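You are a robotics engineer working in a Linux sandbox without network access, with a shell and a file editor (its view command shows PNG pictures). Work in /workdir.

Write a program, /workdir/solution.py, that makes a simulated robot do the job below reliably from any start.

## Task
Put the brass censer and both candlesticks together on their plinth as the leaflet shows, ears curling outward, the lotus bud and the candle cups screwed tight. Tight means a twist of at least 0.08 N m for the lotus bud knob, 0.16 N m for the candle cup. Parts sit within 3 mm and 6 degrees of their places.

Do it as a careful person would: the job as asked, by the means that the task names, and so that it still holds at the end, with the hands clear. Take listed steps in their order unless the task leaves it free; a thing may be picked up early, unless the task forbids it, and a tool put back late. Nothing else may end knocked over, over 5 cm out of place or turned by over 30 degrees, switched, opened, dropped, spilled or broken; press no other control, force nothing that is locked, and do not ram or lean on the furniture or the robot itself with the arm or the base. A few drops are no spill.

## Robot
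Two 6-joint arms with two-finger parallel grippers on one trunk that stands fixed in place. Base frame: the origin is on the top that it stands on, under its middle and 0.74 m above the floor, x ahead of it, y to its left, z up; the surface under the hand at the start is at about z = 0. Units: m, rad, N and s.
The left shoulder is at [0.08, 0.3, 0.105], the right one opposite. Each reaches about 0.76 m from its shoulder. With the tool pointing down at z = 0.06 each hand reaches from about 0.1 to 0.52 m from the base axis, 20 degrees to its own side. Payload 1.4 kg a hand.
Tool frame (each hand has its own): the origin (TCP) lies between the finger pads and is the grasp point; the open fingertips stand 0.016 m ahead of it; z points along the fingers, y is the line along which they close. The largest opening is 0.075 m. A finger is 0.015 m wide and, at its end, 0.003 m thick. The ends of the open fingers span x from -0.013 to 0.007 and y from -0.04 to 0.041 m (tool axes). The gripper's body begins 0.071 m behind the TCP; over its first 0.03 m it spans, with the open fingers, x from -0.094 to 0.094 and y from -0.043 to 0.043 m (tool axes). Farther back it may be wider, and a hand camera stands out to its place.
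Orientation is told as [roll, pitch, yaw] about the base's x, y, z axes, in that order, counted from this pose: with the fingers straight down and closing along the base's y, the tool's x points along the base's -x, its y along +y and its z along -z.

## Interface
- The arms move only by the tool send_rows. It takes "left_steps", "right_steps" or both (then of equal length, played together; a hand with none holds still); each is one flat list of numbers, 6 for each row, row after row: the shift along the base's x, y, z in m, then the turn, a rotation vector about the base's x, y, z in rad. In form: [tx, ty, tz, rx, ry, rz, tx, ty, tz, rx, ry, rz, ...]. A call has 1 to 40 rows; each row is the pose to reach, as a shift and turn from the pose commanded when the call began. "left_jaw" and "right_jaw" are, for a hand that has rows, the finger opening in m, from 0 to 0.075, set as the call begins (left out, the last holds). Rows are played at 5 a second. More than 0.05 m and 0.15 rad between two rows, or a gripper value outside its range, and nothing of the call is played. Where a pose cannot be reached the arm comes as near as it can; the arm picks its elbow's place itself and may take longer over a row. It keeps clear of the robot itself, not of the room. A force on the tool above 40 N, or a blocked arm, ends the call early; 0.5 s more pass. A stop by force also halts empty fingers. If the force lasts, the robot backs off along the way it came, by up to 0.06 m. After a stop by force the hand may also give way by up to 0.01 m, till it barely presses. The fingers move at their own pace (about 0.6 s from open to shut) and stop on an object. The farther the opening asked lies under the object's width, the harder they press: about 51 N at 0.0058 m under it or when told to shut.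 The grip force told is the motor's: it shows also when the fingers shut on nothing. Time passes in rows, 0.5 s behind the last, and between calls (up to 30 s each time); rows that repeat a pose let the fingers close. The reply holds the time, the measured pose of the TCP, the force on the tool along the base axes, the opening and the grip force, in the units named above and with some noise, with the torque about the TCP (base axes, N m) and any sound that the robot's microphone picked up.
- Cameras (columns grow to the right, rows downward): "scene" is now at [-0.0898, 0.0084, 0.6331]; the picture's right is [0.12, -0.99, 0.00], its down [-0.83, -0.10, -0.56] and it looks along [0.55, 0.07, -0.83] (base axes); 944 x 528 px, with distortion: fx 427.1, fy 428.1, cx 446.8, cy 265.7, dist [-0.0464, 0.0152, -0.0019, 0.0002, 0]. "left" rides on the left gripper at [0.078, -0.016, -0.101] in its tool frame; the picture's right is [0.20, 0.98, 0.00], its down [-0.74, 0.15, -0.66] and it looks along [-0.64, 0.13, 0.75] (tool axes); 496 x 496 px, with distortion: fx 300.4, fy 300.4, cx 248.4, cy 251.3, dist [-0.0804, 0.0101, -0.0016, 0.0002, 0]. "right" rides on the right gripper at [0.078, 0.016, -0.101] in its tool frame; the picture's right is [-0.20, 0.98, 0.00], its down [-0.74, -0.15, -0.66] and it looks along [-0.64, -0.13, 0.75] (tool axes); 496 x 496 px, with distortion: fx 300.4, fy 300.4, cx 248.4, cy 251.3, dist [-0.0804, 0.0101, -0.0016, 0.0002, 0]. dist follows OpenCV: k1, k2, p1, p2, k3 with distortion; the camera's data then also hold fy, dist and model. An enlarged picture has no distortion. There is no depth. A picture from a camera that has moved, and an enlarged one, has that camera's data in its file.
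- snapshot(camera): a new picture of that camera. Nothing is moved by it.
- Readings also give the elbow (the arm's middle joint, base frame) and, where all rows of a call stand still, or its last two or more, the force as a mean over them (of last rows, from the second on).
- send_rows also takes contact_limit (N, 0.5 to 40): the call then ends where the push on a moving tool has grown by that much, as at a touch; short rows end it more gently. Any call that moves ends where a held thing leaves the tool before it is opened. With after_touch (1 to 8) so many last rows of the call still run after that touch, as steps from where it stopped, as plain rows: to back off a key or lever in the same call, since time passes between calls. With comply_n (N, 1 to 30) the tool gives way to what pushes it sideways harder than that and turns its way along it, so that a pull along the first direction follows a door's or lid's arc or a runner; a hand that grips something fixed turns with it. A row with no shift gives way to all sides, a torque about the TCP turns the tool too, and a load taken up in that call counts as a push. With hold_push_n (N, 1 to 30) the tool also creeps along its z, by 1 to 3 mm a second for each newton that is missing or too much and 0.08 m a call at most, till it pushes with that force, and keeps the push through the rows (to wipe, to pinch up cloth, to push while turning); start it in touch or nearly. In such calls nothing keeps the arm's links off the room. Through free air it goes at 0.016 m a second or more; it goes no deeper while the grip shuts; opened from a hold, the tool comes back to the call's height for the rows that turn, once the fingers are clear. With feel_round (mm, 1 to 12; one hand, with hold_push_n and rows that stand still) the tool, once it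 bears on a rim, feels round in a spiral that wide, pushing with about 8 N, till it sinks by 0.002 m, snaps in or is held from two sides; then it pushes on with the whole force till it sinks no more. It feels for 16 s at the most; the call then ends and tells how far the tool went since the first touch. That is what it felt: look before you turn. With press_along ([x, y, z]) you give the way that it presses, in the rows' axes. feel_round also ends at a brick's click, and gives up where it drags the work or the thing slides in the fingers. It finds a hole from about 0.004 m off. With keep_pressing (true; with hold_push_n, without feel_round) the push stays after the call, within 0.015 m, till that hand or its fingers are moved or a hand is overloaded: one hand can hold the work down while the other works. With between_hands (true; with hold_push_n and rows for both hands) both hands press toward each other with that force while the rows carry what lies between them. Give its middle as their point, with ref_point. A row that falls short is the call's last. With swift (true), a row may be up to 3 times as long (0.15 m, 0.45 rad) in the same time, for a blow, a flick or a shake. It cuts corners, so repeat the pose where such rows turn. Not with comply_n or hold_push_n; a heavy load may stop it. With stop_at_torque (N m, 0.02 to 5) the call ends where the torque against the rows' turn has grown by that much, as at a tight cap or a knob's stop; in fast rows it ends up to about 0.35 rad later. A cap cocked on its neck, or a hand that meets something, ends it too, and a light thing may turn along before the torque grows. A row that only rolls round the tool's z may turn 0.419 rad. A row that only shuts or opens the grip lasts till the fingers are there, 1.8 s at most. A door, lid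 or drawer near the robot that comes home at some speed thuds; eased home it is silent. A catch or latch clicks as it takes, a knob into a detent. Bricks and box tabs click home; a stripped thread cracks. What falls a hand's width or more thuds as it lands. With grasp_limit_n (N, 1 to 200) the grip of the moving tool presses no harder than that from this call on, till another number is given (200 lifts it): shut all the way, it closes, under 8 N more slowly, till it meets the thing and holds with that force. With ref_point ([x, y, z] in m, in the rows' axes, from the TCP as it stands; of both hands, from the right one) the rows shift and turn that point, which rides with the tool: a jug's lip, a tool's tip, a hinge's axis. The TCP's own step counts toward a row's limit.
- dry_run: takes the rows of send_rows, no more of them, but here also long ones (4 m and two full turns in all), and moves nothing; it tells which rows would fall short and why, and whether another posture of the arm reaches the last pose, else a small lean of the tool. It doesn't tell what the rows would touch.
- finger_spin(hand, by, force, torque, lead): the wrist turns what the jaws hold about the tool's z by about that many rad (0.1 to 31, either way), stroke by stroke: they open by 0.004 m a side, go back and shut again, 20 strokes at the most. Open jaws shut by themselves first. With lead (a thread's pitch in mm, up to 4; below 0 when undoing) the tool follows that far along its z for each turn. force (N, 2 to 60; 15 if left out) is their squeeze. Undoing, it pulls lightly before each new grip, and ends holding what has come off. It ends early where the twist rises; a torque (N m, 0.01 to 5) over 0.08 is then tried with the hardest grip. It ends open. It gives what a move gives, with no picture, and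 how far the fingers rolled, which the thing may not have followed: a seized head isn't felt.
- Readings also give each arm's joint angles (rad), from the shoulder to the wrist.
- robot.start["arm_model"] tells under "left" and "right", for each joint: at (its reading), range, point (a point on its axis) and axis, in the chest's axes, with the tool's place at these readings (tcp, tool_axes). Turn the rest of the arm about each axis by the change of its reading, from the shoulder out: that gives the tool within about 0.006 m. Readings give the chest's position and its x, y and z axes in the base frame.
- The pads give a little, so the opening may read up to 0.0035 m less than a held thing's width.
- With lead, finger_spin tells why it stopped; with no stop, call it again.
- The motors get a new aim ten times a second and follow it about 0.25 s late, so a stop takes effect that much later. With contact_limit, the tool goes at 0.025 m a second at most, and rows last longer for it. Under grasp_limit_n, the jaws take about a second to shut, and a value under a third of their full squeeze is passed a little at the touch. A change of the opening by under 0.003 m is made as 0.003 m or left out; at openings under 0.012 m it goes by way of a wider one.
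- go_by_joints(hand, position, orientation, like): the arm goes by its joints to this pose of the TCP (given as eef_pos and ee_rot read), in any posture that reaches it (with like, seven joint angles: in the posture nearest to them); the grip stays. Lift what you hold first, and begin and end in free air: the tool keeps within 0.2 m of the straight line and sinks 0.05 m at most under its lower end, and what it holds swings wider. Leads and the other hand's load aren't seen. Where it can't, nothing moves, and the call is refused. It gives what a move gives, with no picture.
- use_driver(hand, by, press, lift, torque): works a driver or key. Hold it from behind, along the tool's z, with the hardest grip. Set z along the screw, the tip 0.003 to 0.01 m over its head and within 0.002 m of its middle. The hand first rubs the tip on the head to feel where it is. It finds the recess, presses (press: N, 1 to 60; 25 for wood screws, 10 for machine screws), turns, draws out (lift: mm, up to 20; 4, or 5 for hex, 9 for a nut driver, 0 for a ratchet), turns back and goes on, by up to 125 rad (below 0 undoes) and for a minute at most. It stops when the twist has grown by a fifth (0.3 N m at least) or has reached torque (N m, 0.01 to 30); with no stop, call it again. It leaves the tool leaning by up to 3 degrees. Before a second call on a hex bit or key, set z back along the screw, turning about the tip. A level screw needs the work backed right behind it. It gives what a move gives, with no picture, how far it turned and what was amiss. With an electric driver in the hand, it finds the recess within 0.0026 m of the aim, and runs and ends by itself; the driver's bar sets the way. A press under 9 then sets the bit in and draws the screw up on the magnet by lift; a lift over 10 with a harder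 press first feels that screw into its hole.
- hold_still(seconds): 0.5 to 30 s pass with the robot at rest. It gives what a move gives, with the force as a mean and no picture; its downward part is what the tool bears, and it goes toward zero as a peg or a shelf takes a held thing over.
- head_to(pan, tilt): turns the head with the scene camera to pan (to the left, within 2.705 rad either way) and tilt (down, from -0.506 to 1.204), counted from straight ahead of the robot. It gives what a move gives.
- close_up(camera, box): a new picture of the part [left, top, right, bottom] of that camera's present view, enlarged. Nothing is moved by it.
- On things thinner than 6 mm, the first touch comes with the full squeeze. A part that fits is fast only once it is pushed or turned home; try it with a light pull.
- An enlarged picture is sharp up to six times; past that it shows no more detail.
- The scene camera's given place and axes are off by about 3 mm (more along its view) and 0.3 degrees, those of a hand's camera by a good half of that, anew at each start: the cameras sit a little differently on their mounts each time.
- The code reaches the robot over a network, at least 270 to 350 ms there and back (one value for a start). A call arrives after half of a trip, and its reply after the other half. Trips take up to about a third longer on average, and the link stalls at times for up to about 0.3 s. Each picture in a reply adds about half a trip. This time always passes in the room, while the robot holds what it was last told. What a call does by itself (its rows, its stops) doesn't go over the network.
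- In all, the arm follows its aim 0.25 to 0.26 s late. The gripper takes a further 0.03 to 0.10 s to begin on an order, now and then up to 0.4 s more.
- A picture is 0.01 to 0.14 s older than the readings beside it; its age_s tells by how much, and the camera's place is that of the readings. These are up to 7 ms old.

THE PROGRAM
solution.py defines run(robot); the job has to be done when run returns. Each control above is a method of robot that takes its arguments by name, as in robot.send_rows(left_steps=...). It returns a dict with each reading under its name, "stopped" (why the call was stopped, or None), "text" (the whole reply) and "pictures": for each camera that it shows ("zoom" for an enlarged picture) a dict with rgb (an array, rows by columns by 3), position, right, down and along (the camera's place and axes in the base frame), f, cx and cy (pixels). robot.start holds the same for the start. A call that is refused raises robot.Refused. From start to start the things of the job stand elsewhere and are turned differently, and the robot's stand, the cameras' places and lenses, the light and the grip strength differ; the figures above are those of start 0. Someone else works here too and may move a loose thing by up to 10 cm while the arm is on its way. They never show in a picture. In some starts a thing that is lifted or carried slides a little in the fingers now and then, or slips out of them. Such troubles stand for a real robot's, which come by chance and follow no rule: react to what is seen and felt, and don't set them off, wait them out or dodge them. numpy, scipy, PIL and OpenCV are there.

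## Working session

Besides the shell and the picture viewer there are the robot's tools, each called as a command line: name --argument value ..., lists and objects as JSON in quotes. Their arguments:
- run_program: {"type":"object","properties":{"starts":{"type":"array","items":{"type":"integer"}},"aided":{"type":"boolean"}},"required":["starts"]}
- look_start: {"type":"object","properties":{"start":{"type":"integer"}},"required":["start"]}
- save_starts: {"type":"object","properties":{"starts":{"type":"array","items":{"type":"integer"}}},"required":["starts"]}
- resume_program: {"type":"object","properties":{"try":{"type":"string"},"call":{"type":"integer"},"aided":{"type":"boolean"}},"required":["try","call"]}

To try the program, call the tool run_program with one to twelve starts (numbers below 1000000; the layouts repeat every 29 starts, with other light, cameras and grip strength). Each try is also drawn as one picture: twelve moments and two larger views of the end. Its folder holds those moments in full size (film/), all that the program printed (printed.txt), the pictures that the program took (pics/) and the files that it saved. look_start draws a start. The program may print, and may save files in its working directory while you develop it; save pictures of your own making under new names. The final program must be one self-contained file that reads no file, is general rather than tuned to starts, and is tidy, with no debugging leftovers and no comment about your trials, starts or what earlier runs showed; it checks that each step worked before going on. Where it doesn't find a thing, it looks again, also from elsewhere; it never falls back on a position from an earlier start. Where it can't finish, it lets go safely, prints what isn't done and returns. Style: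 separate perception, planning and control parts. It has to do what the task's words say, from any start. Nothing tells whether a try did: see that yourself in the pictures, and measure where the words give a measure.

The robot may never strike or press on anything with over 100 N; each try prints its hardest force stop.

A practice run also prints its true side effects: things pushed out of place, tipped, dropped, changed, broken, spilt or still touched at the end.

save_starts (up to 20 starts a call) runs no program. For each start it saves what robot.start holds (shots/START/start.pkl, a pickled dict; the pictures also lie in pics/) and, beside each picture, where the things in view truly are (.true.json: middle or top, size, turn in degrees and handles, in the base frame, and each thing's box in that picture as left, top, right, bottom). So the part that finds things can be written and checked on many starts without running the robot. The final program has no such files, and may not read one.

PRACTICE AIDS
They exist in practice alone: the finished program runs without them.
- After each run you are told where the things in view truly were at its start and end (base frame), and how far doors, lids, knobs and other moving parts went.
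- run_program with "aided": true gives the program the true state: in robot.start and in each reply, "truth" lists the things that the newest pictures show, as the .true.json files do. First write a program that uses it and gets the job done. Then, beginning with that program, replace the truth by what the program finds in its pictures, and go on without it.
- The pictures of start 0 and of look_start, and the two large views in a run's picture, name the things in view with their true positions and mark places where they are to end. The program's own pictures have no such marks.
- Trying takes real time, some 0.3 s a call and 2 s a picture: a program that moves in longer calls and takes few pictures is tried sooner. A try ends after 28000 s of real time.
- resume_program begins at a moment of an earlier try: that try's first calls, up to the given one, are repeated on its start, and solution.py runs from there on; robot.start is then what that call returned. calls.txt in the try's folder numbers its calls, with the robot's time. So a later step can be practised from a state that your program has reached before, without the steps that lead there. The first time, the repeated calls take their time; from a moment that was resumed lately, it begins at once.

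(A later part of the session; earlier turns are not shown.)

```bash
cd /workdir && wc -l src/*.py && cat src/00_head.py src/10_arm.py src/20_shapes.py
```

```text
   125 src/00_head.py
   145 src/10_arm.py
   171 src/20_shapes.py
    61 src/21_parts.py
    52 src/22_hand.py
   149 src/23_scene.py
   285 src/30_view.py
   245 src/35_fit.py
   179 src/40_find.py
   150 src/50_plan.py
   207 src/55_grasp.py
   144 src/56_planner.py
   260 src/60_drive.py
   312 src/70_look.py
   280 src/75_hands.py
   123 src/80_job.py
  2888 total
"""Assembles the brass altar set (censer and two candlesticks) on its plinth.

The file has five parts: geometry, models of the arms and the parts, perception,
planning, and control with the job itself. Lengths are in m, angles in rad, and
poses are 4x4 matrices in the base frame unless a name says otherwise.
"""
import collections
import contextlib
import copy
import functools
import itertools

import cv2
import numpy as np
import scipy.sparse as sparse
from scipy.linalg import block_diag
from scipy.ndimage import distance_transform_edt
from scipy.sparse.csgraph import dijkstra
from scipy.spatial import ConvexHull
from scipy.spatial.transform import Rotation

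cv2.setNumThreads(1)

MM = 1e-3
DEG = np.pi / 180
SIDES = ("left", "right")
OTHER = {"left": "right", "right": "left"}
UP = np.array([0.0, 0.0, 1.0])


class Trouble(Exception):
    """A step did not work; the message says what was seen or felt."""


# =============================================================================
# Geometry
# =============================================================================

def shift(x=0.0, y=0.0, z=0.0):
    pose = np.eye(4)
    pose[:3, 3] = x, y, z
    return pose


def turn(axis, angle):
    """Poses turned about coordinate axis 0, 1 or 2; angle may be an array."""
    angle = np.asarray(angle, float)
    pose = np.zeros(angle.shape + (4, 4))
    i, j = (axis + 1) % 3, (axis + 2) % 3
    pose[..., axis, axis] = pose[..., 3, 3] = 1
    pose[..., i, i] = pose[..., j, j] = np.cos(angle)
    pose[..., j, i] = np.sin(angle)
    pose[..., i, j] = -np.sin(angle)
    return pose


def make_pose(rotation, position):
    pose = np.eye(4)
    pose[:3, :3], pose[:3, 3] = rotation, position
    return pose


def inverse(pose):
    out = np.zeros_like(pose)
    out[..., :3, :3] = np.swapaxes(pose[..., :3, :3], -1, -2)
    out[..., :3, 3] = -np.einsum("...ij,...j->...i", out[..., :3, :3], pose[..., :3, 3])
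    out[..., 3, 3] = 1
    return out


def apply(pose, points):
    """Points (n x 3) or one point, carried by one pose or by each of many."""
    points = np.asarray(points, float)
    if points.ndim == 1:
        return pose[..., :3, :3] @ points + pose[..., :3, 3]
    return points @ np.swapaxes(pose[..., :3, :3], -1, -2) + pose[..., None, :3, 3]


def rotation_of(vector):
    return cv2.Rodrigues(np.asarray(vector, float))[0]


def nudge(pose, step):
    """The pose shifted by step[:3] and turned about its own origin by step[3:]."""
    return make_pose(rotation_of(step[3:]) @ pose[:3, :3], pose[:3, 3] + step[:3])


def difference(pose, origin):
    """The step that nudges origin onto pose."""
    spin = Rotation.from_matrix(pose[:3, :3] @ origin[:3, :3].T).as_rotvec()
    return np.r_[pose[:3, 3] - origin[:3, 3], spin]


def norm(vectors):
    return np.linalg.norm(vectors, axis=-1)


def unit(vectors):
    return vectors / np.maximum(norm(vectors), 1e-12)[..., None]


def wrap(angle):
    return (angle + np.pi) % (2 * np.pi) - np.pi


def yaw_of(pose):
    return np.arctan2(pose[1, 0], pose[0, 0])


def lean_of(pose):
    return np.arccos(np.clip(pose[2, 2], -1, 1))


def standing(x, y, z=0.0, yaw=0.0):
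    return shift(x, y, z) @ turn(2, yaw)


FINGERS_DOWN = np.diag([-1.0, 1.0, -1.0, 1.0])


def tool_pose(position, heading, tilt):
    """A tool whose fingers close level and lean from straight down toward heading."""
    return shift(*position) @ turn(2, heading) @ turn(1, -tilt) @ FINGERS_DOWN


# =============================================================================
# Models: the arms
# =============================================================================

JOINT_RANGE = np.array([[-2.583, 3.019], [-1.536, 2.059], [0.035, 3.054],
                        [-1.536, 1.536], [0.035, 3.107], [-2.059, 2.059]])
UPPER_ARM, FOREARM, FOREARM_RISE, WRIST, HAND, HAND_OFFSET = 0.264, 0.245, 0.06, 0.0739, 0.1663, 0.044
SHOULDER_HEIGHT, SHOULDER_OFFSET = 0.1051, 0.02
JOINT_AXES = (2, 1, 1, 1, 0, 2)
JOINT_STIFFNESS = np.array([80.0, 80.0, 80.0, 10.0, 10.0, 10.0])
GRAVITY = 9.81
LINK_MASSES = ((1, 1.47, (0, 0, 0.13)), (2, 0.98, (-0.04, 0, 0.12)), (3, 0.47, (0, 0, 0.04)),
               (4, 0.40, (0, 0, 0.02)), (5, 0.70, (0.01, 0, 0.08)))


class Arm:
    """Kinematics of one arm: as its motors tell it, and with its calibrated errors.

    The errors are a small shift and turn before each joint and at the tool,
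    then each joint's give under load, then each joint's backlash.
    """

    ERROR_MEAN = np.r_[np.zeros(4), -0.9, np.zeros(37), [0, 0.04, 0.07, 0.21, 0.35, 0.3],
                       [0.14, 0.1, 0.1, 0.15, 0.12, 0.1]] * DEG

    def __init__(self, side):
        self.side = side
        self.sign = 1 if side == "left" else -1
        self.base = np.array([0.06, 0.3 * self.sign, SHOULDER_HEIGHT])
        self.links = [shift(*self.base), shift(SHOULDER_OFFSET), shift(z=UPPER_ARM),
                      shift(-FOREARM_RISE, 0, FOREARM), shift(z=WRIST), shift(), shift(HAND_OFFSET, 0, HAND)]
        self.senses = np.array([-self.sign, 1, 1, 1, -self.sign, -self.sign])
        self.zeros = np.array([0, 0, 0, 0, np.pi / 2, 0])
        self.set_errors(self.ERROR_MEAN)

    @staticmethod
    def error_spread():
        links = np.tile(np.r_[[0.7 * MM] * 3, [0.25 * DEG] * 3], (7, 1))
        links[0] = [6 * MM] * 3 + [0.7 * DEG] * 3
        links[6] = [2 * MM] * 3 + [0.7 * DEG] * 3
        for joint, axis in enumerate(JOINT_AXES):
            links[joint, 3 + axis] = 1.5 * DEG
        return np.r_[links.ravel(), np.array([1e-3, 0.02, 0.04, 0.1, 0.15, 0.1]) * DEG, [0.04 * DEG] * 6]

    def set_errors(self, errors):
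        self.errors = np.array(errors)
        self.true_links = [link @ nudge(np.eye(4), step)
                           for link, step in zip(self.links, self.errors[:42].reshape(7, 6))]

    def frames(self, q, links=None):
        """Each joint's frame after its turn, then the tool's; q may be n x 6."""
        links = links or self.links
        angles = (np.asarray(q) - self.zeros) * self.senses
        frames, pose = [], np.eye(4)
        for joint, axis in enumerate(JOINT_AXES):
            pose = pose @ links[joint] @ turn(axis, angles[..., joint])
            frames.append(pose)
        return frames + [pose @ links[6]]

    def forward(self, q):
        return self.frames(q)[6]

    def backward(self, pose):
        """Joint angles for one pose or many; NaN where the arm is too short."""
        wrist = apply(pose, [-HAND_OFFSET, 0, -HAND]) - self.base
        heading = np.arctan2(wrist[..., 1], wrist[..., 0])
        local = turn(2, -heading) @ pose
        pitch = np.arctan2(local[..., 0, 2], local[..., 2, 2]) % (2 * np.pi)
        sway = np.arcsin(np.clip(-local[..., 1, 2], -1, 1))
        rest = turn(0, -sway) @ turn(1, -pitch) @ local
        out = norm(wrist[..., :2]) - SHOULDER_OFFSET - WRIST * np.sin(pitch)
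        up = wrist[..., 2] - WRIST * np.cos(pitch)
        forearm = np.hypot(FOREARM, FOREARM_RISE)
        cosine = (out ** 2 + up ** 2 - UPPER_ARM ** 2 - forearm ** 2) / (2 * UPPER_ARM * forearm)
        bend = np.where(abs(cosine) < 0.985, np.arccos(np.clip(cosine, -1, 1)), np.nan)
        shoulder = np.arctan2(out, up) - np.arctan2(forearm * np.sin(bend), UPPER_ARM + forearm * cosine)
        elbow = bend + np.arctan2(FOREARM_RISE, FOREARM)
        roll = np.arctan2(rest[..., 1, 0], rest[..., 0, 0])
        return np.stack([heading, shoulder, elbow, pitch - shoulder - elbow, sway, roll], -1) * self.senses + self.zeros

    @staticmethod
    def margin(q):
        """How far joint angles are from the nearest joint's end; negative if out of reach."""
        return np.nan_to_num(np.minimum(q - JOINT_RANGE[:, 0], JOINT_RANGE[:, 1] - q), nan=-1).min(-1)

    def joint_lines(self, frames):
        axes = np.stack([f[..., :3, a] * s for f, a, s in zip(frames, JOINT_AXES, self.senses)], -2)
        return axes, np.stack([f[..., :3, 3] for f in frames[:6]], -2)

    def jacobian(self, q, point=None):
        """Step of the tool (or of a point on it) for each joint's turn, 6 x 6."""
        frames = self.frames(q)
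        axes, origins = self.joint_lines(frames)
        point = frames[6][:3, 3] if point is None else point
        return np.r_[np.cross(axes, point - origins).T, axes.T]

    def lead(self, q, point, force, moment=0.0):
        """How far each motor's aim has to lead it, to exert a force at a point in the tool's frame."""
        frames = self.frames(q)
        axes, origins = self.joint_lines(frames)
        levers = apply(frames[6], point)[..., None, :] - origins
        moments = np.cross(levers, np.asarray(force)[..., None, :]) + moment
        return (moments * axes).sum(-1) / JOINT_STIFFNESS

    def load_terms(self, q, lag, payload):
        """Gravity's torque on each joint, and the side of its backlash that it rests on."""
        frames = self.frames(q)
        axes, origins = self.joint_lines(frames)
        torque = np.zeros(np.shape(q))
        for link, mass, middle in LINK_MASSES + ((6, payload, (0, 0, 0)),):
            lever = apply(frames[link], middle)[..., None, :] - origins
            moments = GRAVITY * np.expand_dims(mass, -1) * np.cross(lever, axes)[..., 2]
            torque[..., :link + 1] += moments[..., :link + 1]
        rest = np.tanh(torque / 0.06)
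        rest[..., 0] = lag
        return torque, rest

    def true_frames(self, q, lag=0.0, payload=0.0):
        """Frames with the errors. lag (-1 to 1) is where the first joint lies in its backlash."""
        torque, rest = self.load_terms(q, lag, payload)
        return self.frames(q + self.errors[42:48] * torque + self.errors[48:] * rest, self.true_links)

    def true_pose(self, q, lag=0.0, payload=0.0):
        return self.true_frames(q, lag, payload)[6]

    def solve(self, pose, lag=0.0, payload=0.0, rounds=4):
        """Motor angles that truly bring the tool to one pose or many; NaN if none do."""
        q = goal = self.backward(pose)
        for _ in range(rounds):
            q = q + wrap(goal - self.backward(self.true_pose(q, lag, payload)))
        return q

    def error_jacobian(self, q, lag, point):
        """Step of a point on the tool for each of the error terms."""
        frames = self.true_frames(q, lag)
        columns = []
        for parent, link in zip([np.eye(4)] + frames[:6], self.true_links):
            frame = parent @ link
            axes = parent[:3, :3].T
            columns += [np.c_[axes, np.zeros((3, 3))], np.c_[np.cross(axes, point - frame[:3, 3]), axes]]
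        by_joint = self.jacobian(q, point).T
        columns += [by_joint * term[:, None] for term in self.load_terms(q, lag, 0.0)]
        return np.vstack(columns).T


# =============================================================================
# Models: the parts and the gripper
# =============================================================================

class Piece:
    """A convex piece of a shape.

    look names its material. give tells how far (as a share of its radius) its
    outline may lie inside the model, as on flutes; None keeps it out of fits.
    """

    def __init__(self, corners, look="brass", give=0.0, round_=False):
        self.corners, self.look, self.give, self.round = np.asarray(corners, float), look, give, round_

    def planes(self):
        return np.unique(ConvexHull(self.corners).equations.round(7), axis=0)

    def distance(self, points):
        """At least how far points are from the piece; negative inside it."""
        return (points @ self.planes[:, :3].T + self.planes[:, 3]).max(-1)

    def skin(self, gap):
        """Points about gap apart all over the surface."""
        points = [self.corners]
        for a, b, c in self.corners[ConvexHull(self.corners).simplices]:
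            steps = int(2 * norm(np.array([b - a, c - b, a - c])).max() / gap) + 1
            i, j = np.tril_indices(steps + 1)
            points.append(a + np.outer(i / steps, b - a) + np.outer(j / steps, c - b))
        points = np.concatenate(points)
        kept = np.unique(np.round(points / gap).astype(int), axis=0, return_index=True)[1]
        return points[np.union1d(kept, np.arange(8 * (len(self.corners) <= 16)))]


def lathe(profile, look="brass", give=0.0, sides=40):
    """Pieces of a body of revolution from its (radius, height) corners in mm."""
    angles = np.arange(sides) * 2 * np.pi / sides
    rings = [np.c_[r * np.cos(angles), r * np.sin(angles), np.full(sides, z)] * MM for r, z in profile]
    return [Piece(np.r_[a, b], look, give, True) for a, b in zip(rings, rings[1:]) if a[0, 2] != b[0, 2]]


def block(xs, ys, zs, look="brass", give=0.0):
    """A box from its spans in mm; a single number is a span centred on zero."""
    spans = [(-s / 2, s / 2) if np.isscalar(s) else s for s in (xs, ys, zs)]
    return [Piece(np.array(list(itertools.product(*spans))) * MM, look, give)]


def plate(outline, thickness):
    """A convex outline of (x, z) corners in mm, made thick along y."""
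    return [Piece(np.array([(x, y, z) for x, z in outline for y in (-thickness / 2, thickness / 2)]) * MM)]


class Shape:
    """A rigid thing. Its origin is the middle of its underside and z is its axis.

    period is the turn about z after which it looks the same; 0 if it is round.
    """

    def __init__(self, name, pieces, period=0.0, mass=0.0, holds=(), gap=6 * MM):
        self.name, self.pieces, self.period, self.mass, self.holds, self.gap = name, pieces, period, mass, holds, gap
        self.corners = np.concatenate([piece.corners for piece in pieces])
        self.low, self.high = self.corners.min(0), self.corners.max(0)
        self.middle = (self.low + self.high) / 2
        self.radius = norm(self.corners - self.middle).max()
        self.box = np.array(list(itertools.product(*zip(self.low, self.high))))
        self.look = pieces[0].look

    def centre(self):
        """About where its weight acts."""
        return np.average([piece.corners.mean(0) for piece in self.pieces], 0,
                          [ConvexHull(piece.corners).volume for piece in self.pieces])

    def rests(self):
        """The different poses in which it can lie on a level top, its centre over the origin."""
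        arms = self.corners - self.centre
        rocking = rotation_of([0.02, 0.03, 0.01]) @ np.array(list(itertools.product((-1, 1), repeat=3))).T * 1.5 * DEG
        downs = []
        for down in sorted(ConvexHull(self.corners).equations[:, :3], key=lambda normal: normal[2]):
            twins = down * [[1, 1, 1], [-1, -1, 1] if self.period == np.pi else [1, 1, 1]]
            known = any(abs(other[2] - down[2]) < 0.1 if self.period == 0 else (twins @ other).max() > 0.95
                        for other in downs)
            if not known and (arms @ unit(down + rocking.T).T).max(0).min() > (arms @ down).max() - 0.01 * MM:
                downs.append(down)
        return [make_pose(Rotation.align_vectors([-UP], [down])[0].as_matrix(), UP * (arms @ down).max())
                @ shift(*-self.centre) for down in downs]

    def turned(self, rest, step):
        """A rest turned about the vertical in steps, through all the ways in which it looks different."""
        span = self.period if abs(rest[2, 2]) > 0.999 else 2 * np.pi
        return turn(2, np.arange(0, max(span - 1e-6, 1e-6), step)) @ rest

    def field(self):
        """Distances to the shape on a grid around it: first corner, cell size, values."""
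        cell = max(1.25 * MM, (np.prod(self.high - self.low + 0.03) / 3e5) ** (1 / 3))
        corner = self.low - 0.015
        filled = np.zeros(np.ceil((self.high + 0.015 - corner) / cell).astype(int) + 1, bool)
        for piece in self.pieces:
            spans = tuple(slice(int(a), int(b) + 2) for a, b in
                          zip((piece.corners.min(0) - corner) / cell, (piece.corners.max(0) - corner) / cell))
            points = np.moveaxis(np.mgrid[spans], 0, -1) * cell + corner
            filled[spans] |= piece.distance(points) < 0.4 * cell
        return corner, cell, (distance_transform_edt(~filled) * cell).astype(np.float32)

    def distance(self, points):
        """How far points in the shape's frame are from it."""
        if len(self.pieces) <= 2 and not self.pieces[0].round:
            return np.min([piece.distance(points) for piece in self.pieces], 0)
        corner, cell, values = self.field
        place = (points - corner) / cell
        within = np.clip(place, 0, np.array(values.shape) - 1)
        index = (within + 0.5).astype(int)
        return np.hypot(values[index[..., 0], index[..., 1], index[..., 2]], norm(place - within) * cell)

    def clusters(self):
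        """The surface as groups of points: (middle, radius, points) for each."""
        groups = [piece.skin(self.gap) for piece in self.pieces]
        if self.holds:
            groups = [np.concatenate(groups)]
        return [(g.mean(0), norm(g - g.mean(0)).max(), g) for g in groups]

    def grasps(self):
        """Tool poses in the shape's frame, by hold, lean and azimuth; NaN where a hold has none."""
        return np.array([hold.tool_poses() for hold in self.holds])


LEANS = np.arange(-127.5, 136, 7.5) * DEG
AZIMUTHS = np.arange(24) * 15 * DEG
FINGER_END = 15.5 * MM
WIDE_OPEN = 75 * MM


class Hold:
    """A place to grip a shape, in mm.

    point lies midway between the two pads, which are width apart. The fingers' ends
    reach depth below it. every is the turn (degrees) between the azimuths that fit.
    """

    def __init__(self, point, width, depth, every=15, first=0, cost=0.0):
        self.point, self.width, self.depth = np.array(point) * MM, width * MM, depth * MM
        self.fits = (np.round(AZIMUTHS / DEG) - first) % every == 0
        self.opening = min(WIDE_OPEN, self.width + 18 * MM)
        self.cost = cost

    def tool_pose(self, lean, azimuth):
        """The tool in the shape's frame, leaning from the shape's axis toward azimuth."""
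        pad = shift((self.depth - 6 * MM) * np.sin(lean), 0,
                    max(self.depth * np.cos(lean), min(self.depth, 7 * MM)) - FINGER_END)
        return shift(*self.point) @ turn(2, azimuth) @ turn(1, -lean) @ FINGERS_DOWN @ pad

    def tool_poses(self):
        poses = np.array([self.tool_pose(lean, AZIMUTHS) for lean in LEANS])
        poses[:, ~self.fits] = np.nan
        return poses


def bar(rungs, thickness):
    """A flat curved bar from rungs across it, each (x, z, x, z) in mm."""
    return sum((plate(np.reshape([a, b], (4, 2)), thickness) for a, b in zip(rungs, rungs[1:])), [])


def disc(x, z, radius, thickness):
    angles = np.arange(24) * np.pi / 12
    return plate(np.c_[x + radius * np.cos(angles), z + radius * np.sin(angles)], thickness)
```

```bash
cd /workdir && cat src/21_parts.py src/22_hand.py src/23_scene.py
```

```text
def rounded_board(length, width, bottom, top, radius):
    layers = ((0, 2, 1), (2, 0, 1), (2, 2, 0), (0.85, 0.85, 0.42))
    corners = [block(length - a * radius, width - b * radius, (bottom + c * radius, top - c * radius))[0].corners
               for a, b, c in layers]
    return [Piece(np.concatenate(corners), "wood")]


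PLINTH_TOP = 20.5 * MM
RING_OFFSET = 131.7 * MM
SOCKET_OFFSET = 52.5 * MM
THREAD, PITCH = 6.2 * MM, 1 * MM

PLINTH = Shape("plinth", rounded_board(360, 110, 8, 20.5, 2.3) + block(334, 70, (20.5, 25), "wood", None), np.pi)
STAND = Shape("censer stand",
              block(80, 56, (0, 7.5)) + block(66.8, 44.6, (7.5, 12.5))
              + lathe([(20.4, 12.5), (13.3, 22), (12, 28), (13.9, 36), (22, 43), (22, 45)]) + block(23.8, 13.4, (45, 55)),
              np.pi, 0.37, [Hold((0, 0, 44), 44, 13)])
BOWL = Shape("censer bowl",
             block(37, 31, (0, 10))
             + lathe([(21, 10), (27.1, 15), (35.8, 20), (42.4, 31), (43.5, 38), (42.6, 47), (35.4, 58), (25, 65)], give=0.02)
             + lathe([(27.9, 65), (27.9, 75)]) + block((43, 61.4), 15.7, (28, 51.5)) + block((-61.4, -43), 15.7, (28, 51.5)),
             np.pi, 0.55, [Hold((0, 0, 70), 55.8, 3.5)])
LID = Shape("censer lid",
            lathe([(23, 0), (23, 7), (28.5, 7), (28.5, 15)])
            + lathe([(28.5, 15), (24.6, 20.4), (19.3, 26.4), (14.9, 30.3), (10, 32)], give=0.02)
            + lathe([(10, 32), (10, 35), (3, 35), (3, 42), (2, 43)]),
            0, 0.15, [Hold((0, 0, 11), 57, 4)])
KNOB = Shape("lotus bud",
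             lathe([(10.5, 0), (10.5, 3), (7, 6), (7, 9)])
             + lathe([(7, 9), (11.4, 14), (12, 19), (10.2, 27), (5, 35), (0.9, 40)], give=0.04),
             0, 0.05, [Hold((0, 0, 18), 24, 8)])
EAR = Shape("censer ear",
            block(9.5, 8, (0, 23.5)) + disc(20.2, 75.8, 9.5, 8)
            + bar([(-4.8, 23.5, 4.8, 23.5), (-3, 36, 8.2, 37), (-5, 52, 7.6, 51), (-3.6, 63, 9.7, 59),
                   (0.3, 72.5, 12.4, 64), (7, 79.2, 15, 65.9), (14.5, 84, 18, 67.5)], 7.6),
            2 * np.pi, 0.06,
            [Hold((2.4, 0, 36), 8, 7, 180), Hold((2, 0, 55), 8, 9, 180), Hold((20, 0, 75.5), 10, 8, 180),
             Hold((2, 0, 38), 12.5, 5, 180, 90, 0.3), Hold((1.5, 0, 49), 13, 6, 180, 90, 0.2),
             Hold((1.5, 0, 49), 13, 2.5, 180, 90, 0.6)])
FOOT = Shape("candlestick foot",
             lathe([(29.2, 0), (29.2, 6.2), (11.4, 24.5), (11.4, 35.7)])
             + lathe([(3, 35.7), (3, 147), (2, 148)], "steel"),
             0, 0.27, [Hold((0, 0, 85), 6, 12), Hold((0, 0, 105), 6, 12, cost=0.2), Hold((0, 0, 30), 23, 4, cost=0.5)])
STEM = Shape("fluted stem",
             lathe([(13.5, 0), (13.5, 3), (10.2, 5.8)])
             + lathe([(10.2, 5.8), (16.5, 12), (17.8, 18), (17.4, 24), (14.6, 31), (9.4, 40.8)], give=0.03)
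             + lathe([(9.4, 40.8), (9.4, 44.4), (12, 47), (12, 50)]),
             0, 0.16, [Hold((0, 0, 48.5), 24, 9), Hold((0, 0, 20), 35.6, 7, cost=0.6)])
PAN = Shape("drip pan", lathe([(12, 0), (40, 3.3), (40, 5), (11.5, 5), (11.5, 16)]),
            0, 0.15, [Hold((0, 0, 11), 23, 4)])
NECK = Shape("plain neck",
             lathe([(12.5, 0), (12.5, 3), (8.5, 6), (8.5, 16), (11.5, 19), (8.5, 22), (8.5, 32), (12.5, 35), (12.5, 38)]),
             0, 0.08, [Hold((0, 0, 36.5), 25, 13), Hold((0, 0, 21), 24, 7, cost=0.6)])
CUP = Shape("candle cup", lathe([(11.5, 0), (11.5, 3), (9, 5), (9, 8.5), (13.5, 13.5), (13.7, 28), (17, 32), (17, 34)]),
            0, 0.08, [Hold((0, 0, 33), 34, 12), Hold((0, 0, 26), 33, 7, cost=0.6)])
EAR_POST = Shape("ear block", block(56, 32, (0, 5), "wood") + block(25, 24, (5, 26), "wood"), np.pi)
POST = Shape("camera post", lathe([(66, 0), (66, 34)], "robot", None, 12)
             + block((-76, 41), 82, (30, 700), "robot", None))
PARTS = (STAND, BOWL, LID, KNOB, EAR, FOOT, STEM, PAN, NECK, CUP)


def solid(*layers):
    """A convex grey piece from layers of (z, x span, y span) in mm."""
    return [Piece(np.array([(x, y, z) for z, xs, ys in layers for x in xs for y in ys]) * MM, "robot", None)]


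def strut(start, end, width):
    """A square bar between two points in mm."""
    along = unit(np.subtract(end, start))
    across = unit(np.cross(along, [0.1, 1, 0.1]))
    spokes = np.array([across, np.cross(along, across)]) * width / 2
    corners = [tip + a * spokes[0] + b * spokes[1] for tip in (start, end) for a in (-1, 1) for b in (-1, 1)]
    return [Piece(np.array(corners) * MM, "robot", None)]


def finger(sign):
    """One finger in the tool's frame with the jaws shut."""
    def out(thickness):
        return 0, sign * thickness
    pieces = (solid((15, (-6, 6.5), out(3)), (-20, (-35, 6.5), out(14)))
              + solid((-20, (-35, 6.5), out(14)), (-42, (-60, 6.5), out(21)))
              + solid((-42, (-60, 6.5), out(21)), (-57, (-98, 6.5), out(27)), (-66, (-98, 6.5), out(27))))
    return Shape("finger", pieces, gap=5 * MM)


def palm(sign):
    """The gripper's body, with the camera on its bracket, in the tool's frame."""
    lens = np.array([78, -16 * sign, -101])
    back = lens + 12 * np.array([0.64, -0.13 * sign, -0.75])
    motor = lathe([(30, -200), (30, -95)], "robot", None, 12)[0]
    motor.corners[:, 0] -= HAND_OFFSET
    return Shape("palm", solid((-60, (-100, 7), (-43, 43)), (-95, (-95, 3), (-43, 43))) + [motor]
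                 + strut(lens, 2 * back - lens, 24) + strut(back, np.array([-20, 0, -125]), 10), gap=9 * MM)


FINGERS = {sign: finger(sign) for sign in (-1, 1)}
PALMS = {"left": palm(1), "right": palm(-1)}
LIMBS = [Shape(name, sum((block(*spans, "robot", None) for spans in boxes), []), gap=20 * MM) for name, boxes in (
    ("shoulder", [((-35, 52), 80, (-105, 35))]),
    ("upper arm", [(66, 80, (-33, 60)), (60, 54, (60, 215)), (68, 84, (215, 298))]),
    ("forearm", [((-75, 35), 84, (-33, 35)), ((-98, -24), 64, (0, 180)), ((-96, -24), 74, (180, 278))]),
    ("wrist", [((-33, 32), 74, (-32, 108)), ((-97, -33), 66, (38, 106))]))]


def hand_bodies(side, tool, width):
    return [Body(FINGERS[sign], tool @ shift(y=sign * width / 2)) for sign in (-1, 1)] + [Body(PALMS[side], tool)]


def robot_bodies(side, frames, width):
    """The bodies of one arm at these joint frames and jaw opening."""
    return hand_bodies(side, frames[6], width) + [Body(shape, frame) for shape, frame in zip(LIMBS, frames)]


# =============================================================================
# Models: the state of the work
# =============================================================================

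class Body:
    """A shape at a pose, with the covariance of that pose."""

    def __init__(self, shape, pose, doubt=None):
        self.shape, self.pose, self.doubt = shape, pose, doubt
        self.support = self.evidence = 0.0

    @property
    def middle(self):
        return apply(self.pose, self.shape.middle)

    @property
    def box(self):
        return apply(self.pose, self.shape.box)


class Seat:
    """A place for a part: on the part in a base seat, or with no base on the table.

    entry is how far the part goes into or onto its base. twist (N m) is how tight it is screwed.
    """

    def __init__(self, shape, base=None, offset=np.eye(4), entry=0.0, twist=0.0):
        self.shape, self.base, self.offset, self.entry, self.twist = shape, base, offset, entry, twist
        self.part, self.tight = None, False

    @property
    def pose(self):
        return self.raised(0.0)

    def raised(self, height):
        return (self.base.part.pose if self.base else np.eye(4)) @ shift(z=height) @ self.offset

    @property
    def done(self):
        return self.part is not None and (self.tight or not self.twist)

    def rests_on(self, other):
        return self is other or (self.base is not None and self.base.rests_on(other))

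    def error(self, part):
        """How far a part is from this seat: sideways, in height, and in angle."""
        local = inverse(self.pose) @ part.pose
        period = self.shape.period
        yaw = abs((yaw_of(local) + period / 2) % period - period / 2) if period else 0.0
        return norm(local[:2, 3]), local[2, 3], max(lean_of(local), yaw)

    def takes(self, part):
        """Whether a part sits here; a screwed one may still be at the start of its thread."""
        aside, height, angle = self.error(part)
        return aside < 2.4 * MM and -3 * MM < height < 2 * MM + THREAD * (self.twist > 0) and angle < 5 * DEG


def leaflet_steps(plinth):
    """The seats of the finished set, in the steps that the leaflet shows."""
    feet = [Seat(FOOT, plinth, shift(sign * RING_OFFSET, 0, PLINTH_TOP), 5 * MM) for sign in (-1, 1)]
    stand = Seat(STAND, plinth, shift(z=PLINTH_TOP), 5 * MM)
    bowl = Seat(BOWL, stand, shift(z=45 * MM), 10 * MM)
    lid = Seat(LID, bowl, shift(z=68 * MM), 7 * MM)
    knob = Seat(KNOB, lid, shift(z=35 * MM), 8 * MM, twist=0.08)
    ears = [Seat(EAR, bowl, turn(2, side) @ shift(SOCKET_OFFSET, 0, 29.5 * MM), 22 * MM) for side in (0, np.pi)]
    on_rods = [[Seat(shape, foot, shift(z=height * MM), FOOT.high[2] - height * MM, twist) for foot in feet]
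               for shape, height, twist in ((STEM, 35.7, 0), (PAN, 85.7, 0), (NECK, 101.7, 0), (CUP, 139.7, 0.16))]
    return [[stand], feet, [bowl], [lid], [knob], ears] + on_rods


class Grip:
    """A part in one hand: the hold that it is gripped by, and its pose in the tool's frame."""

    def __init__(self, side, part, hold, pose):
        self.side, self.part, self.hold, self.pose = side, part, hold, pose


class Scene:
    """What is known of the things on the table."""

    def __init__(self):
        self.plinth = Seat(PLINTH)
        self.steps = leaflet_steps(self.plinth)
        self.seats = sum(self.steps, [])
        self.loose, self.fixtures, self.grip = [], [], None
        self.table = None

    def note_table(self):
        """Takes the area between the things found and the robot's stand as sure to be table."""
        points = [body.middle[:2] for body in self.things()] + [(0, 0.3), (0, -0.3)]
        self.table = ConvexHull(points).equations

    def parts(self):
        """All parts that are known, wherever they are."""
        return self.loose + [seat.part for seat in self.seats if seat.part] + ([self.grip.part] if self.grip else [])

    def things(self, without=()):
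        """Everything known that stands on the table."""
        bodies = self.loose + self.fixtures + [seat.part for seat in [self.plinth] + self.seats if seat.part]
        return [body for body in bodies if body not in without]

    def shortage(self, shape):
        return sum(seat.shape is shape for seat in self.seats) - sum(part.shape is shape for part in self.parts())

    def missing(self):
        return [shape for shape in PARTS if self.shortage(shape) > 0]

    def floor(self):
        """How high a hand has to stay for parts whose places are not known."""
        return max((shape.high[2] for shape in self.missing()), default=0.0)

    def pending(self):
        """The unfinished seats of the first unfinished step."""
        steps = ([seat for seat in step if not seat.done] for step in self.steps)
        return next((step for step in steps if step), [])

    def stack(self, base):
        """The parts in a seat and on top of it."""
        return [seat.part for seat in [self.plinth] + self.seats if seat.part and seat.rests_on(base)]

    def carry(self, seat, pose):
        """Gives a seat's part a new pose; the censer or candlestick that it belongs to goes along."""
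        change, root = pose @ inverse(seat.part.pose), seat
        while root.base not in (None, self.plinth):
            root = root.base
        for part in self.stack(root):
            part.pose = nudge(part.pose, difference(change @ part.pose, part.pose))

    def fill(self, seat, part):
        """Notes that a part sits in a seat."""
        self.forget(part)
        if seat.base is None:
            self.loose.append(part)
            return
        local = inverse(seat.pose) @ part.pose
        seat.part = part
        part.pose = seat.pose @ shift(z=max(local[2, 3], 0) * (seat.twist > 0)) @ turn(2, yaw_of(local))

    def forget(self, part):
        """Notes that a part, and all that sat on it, is no longer where it was."""
        self.loose = [body for body in self.loose if body is not part]
        if self.grip and self.grip.part is part:
            self.grip = None
        for base in [seat for seat in self.seats if seat.part is part]:
            for seat in self.seats:
                if seat.rests_on(base):
                    seat.part = None
```

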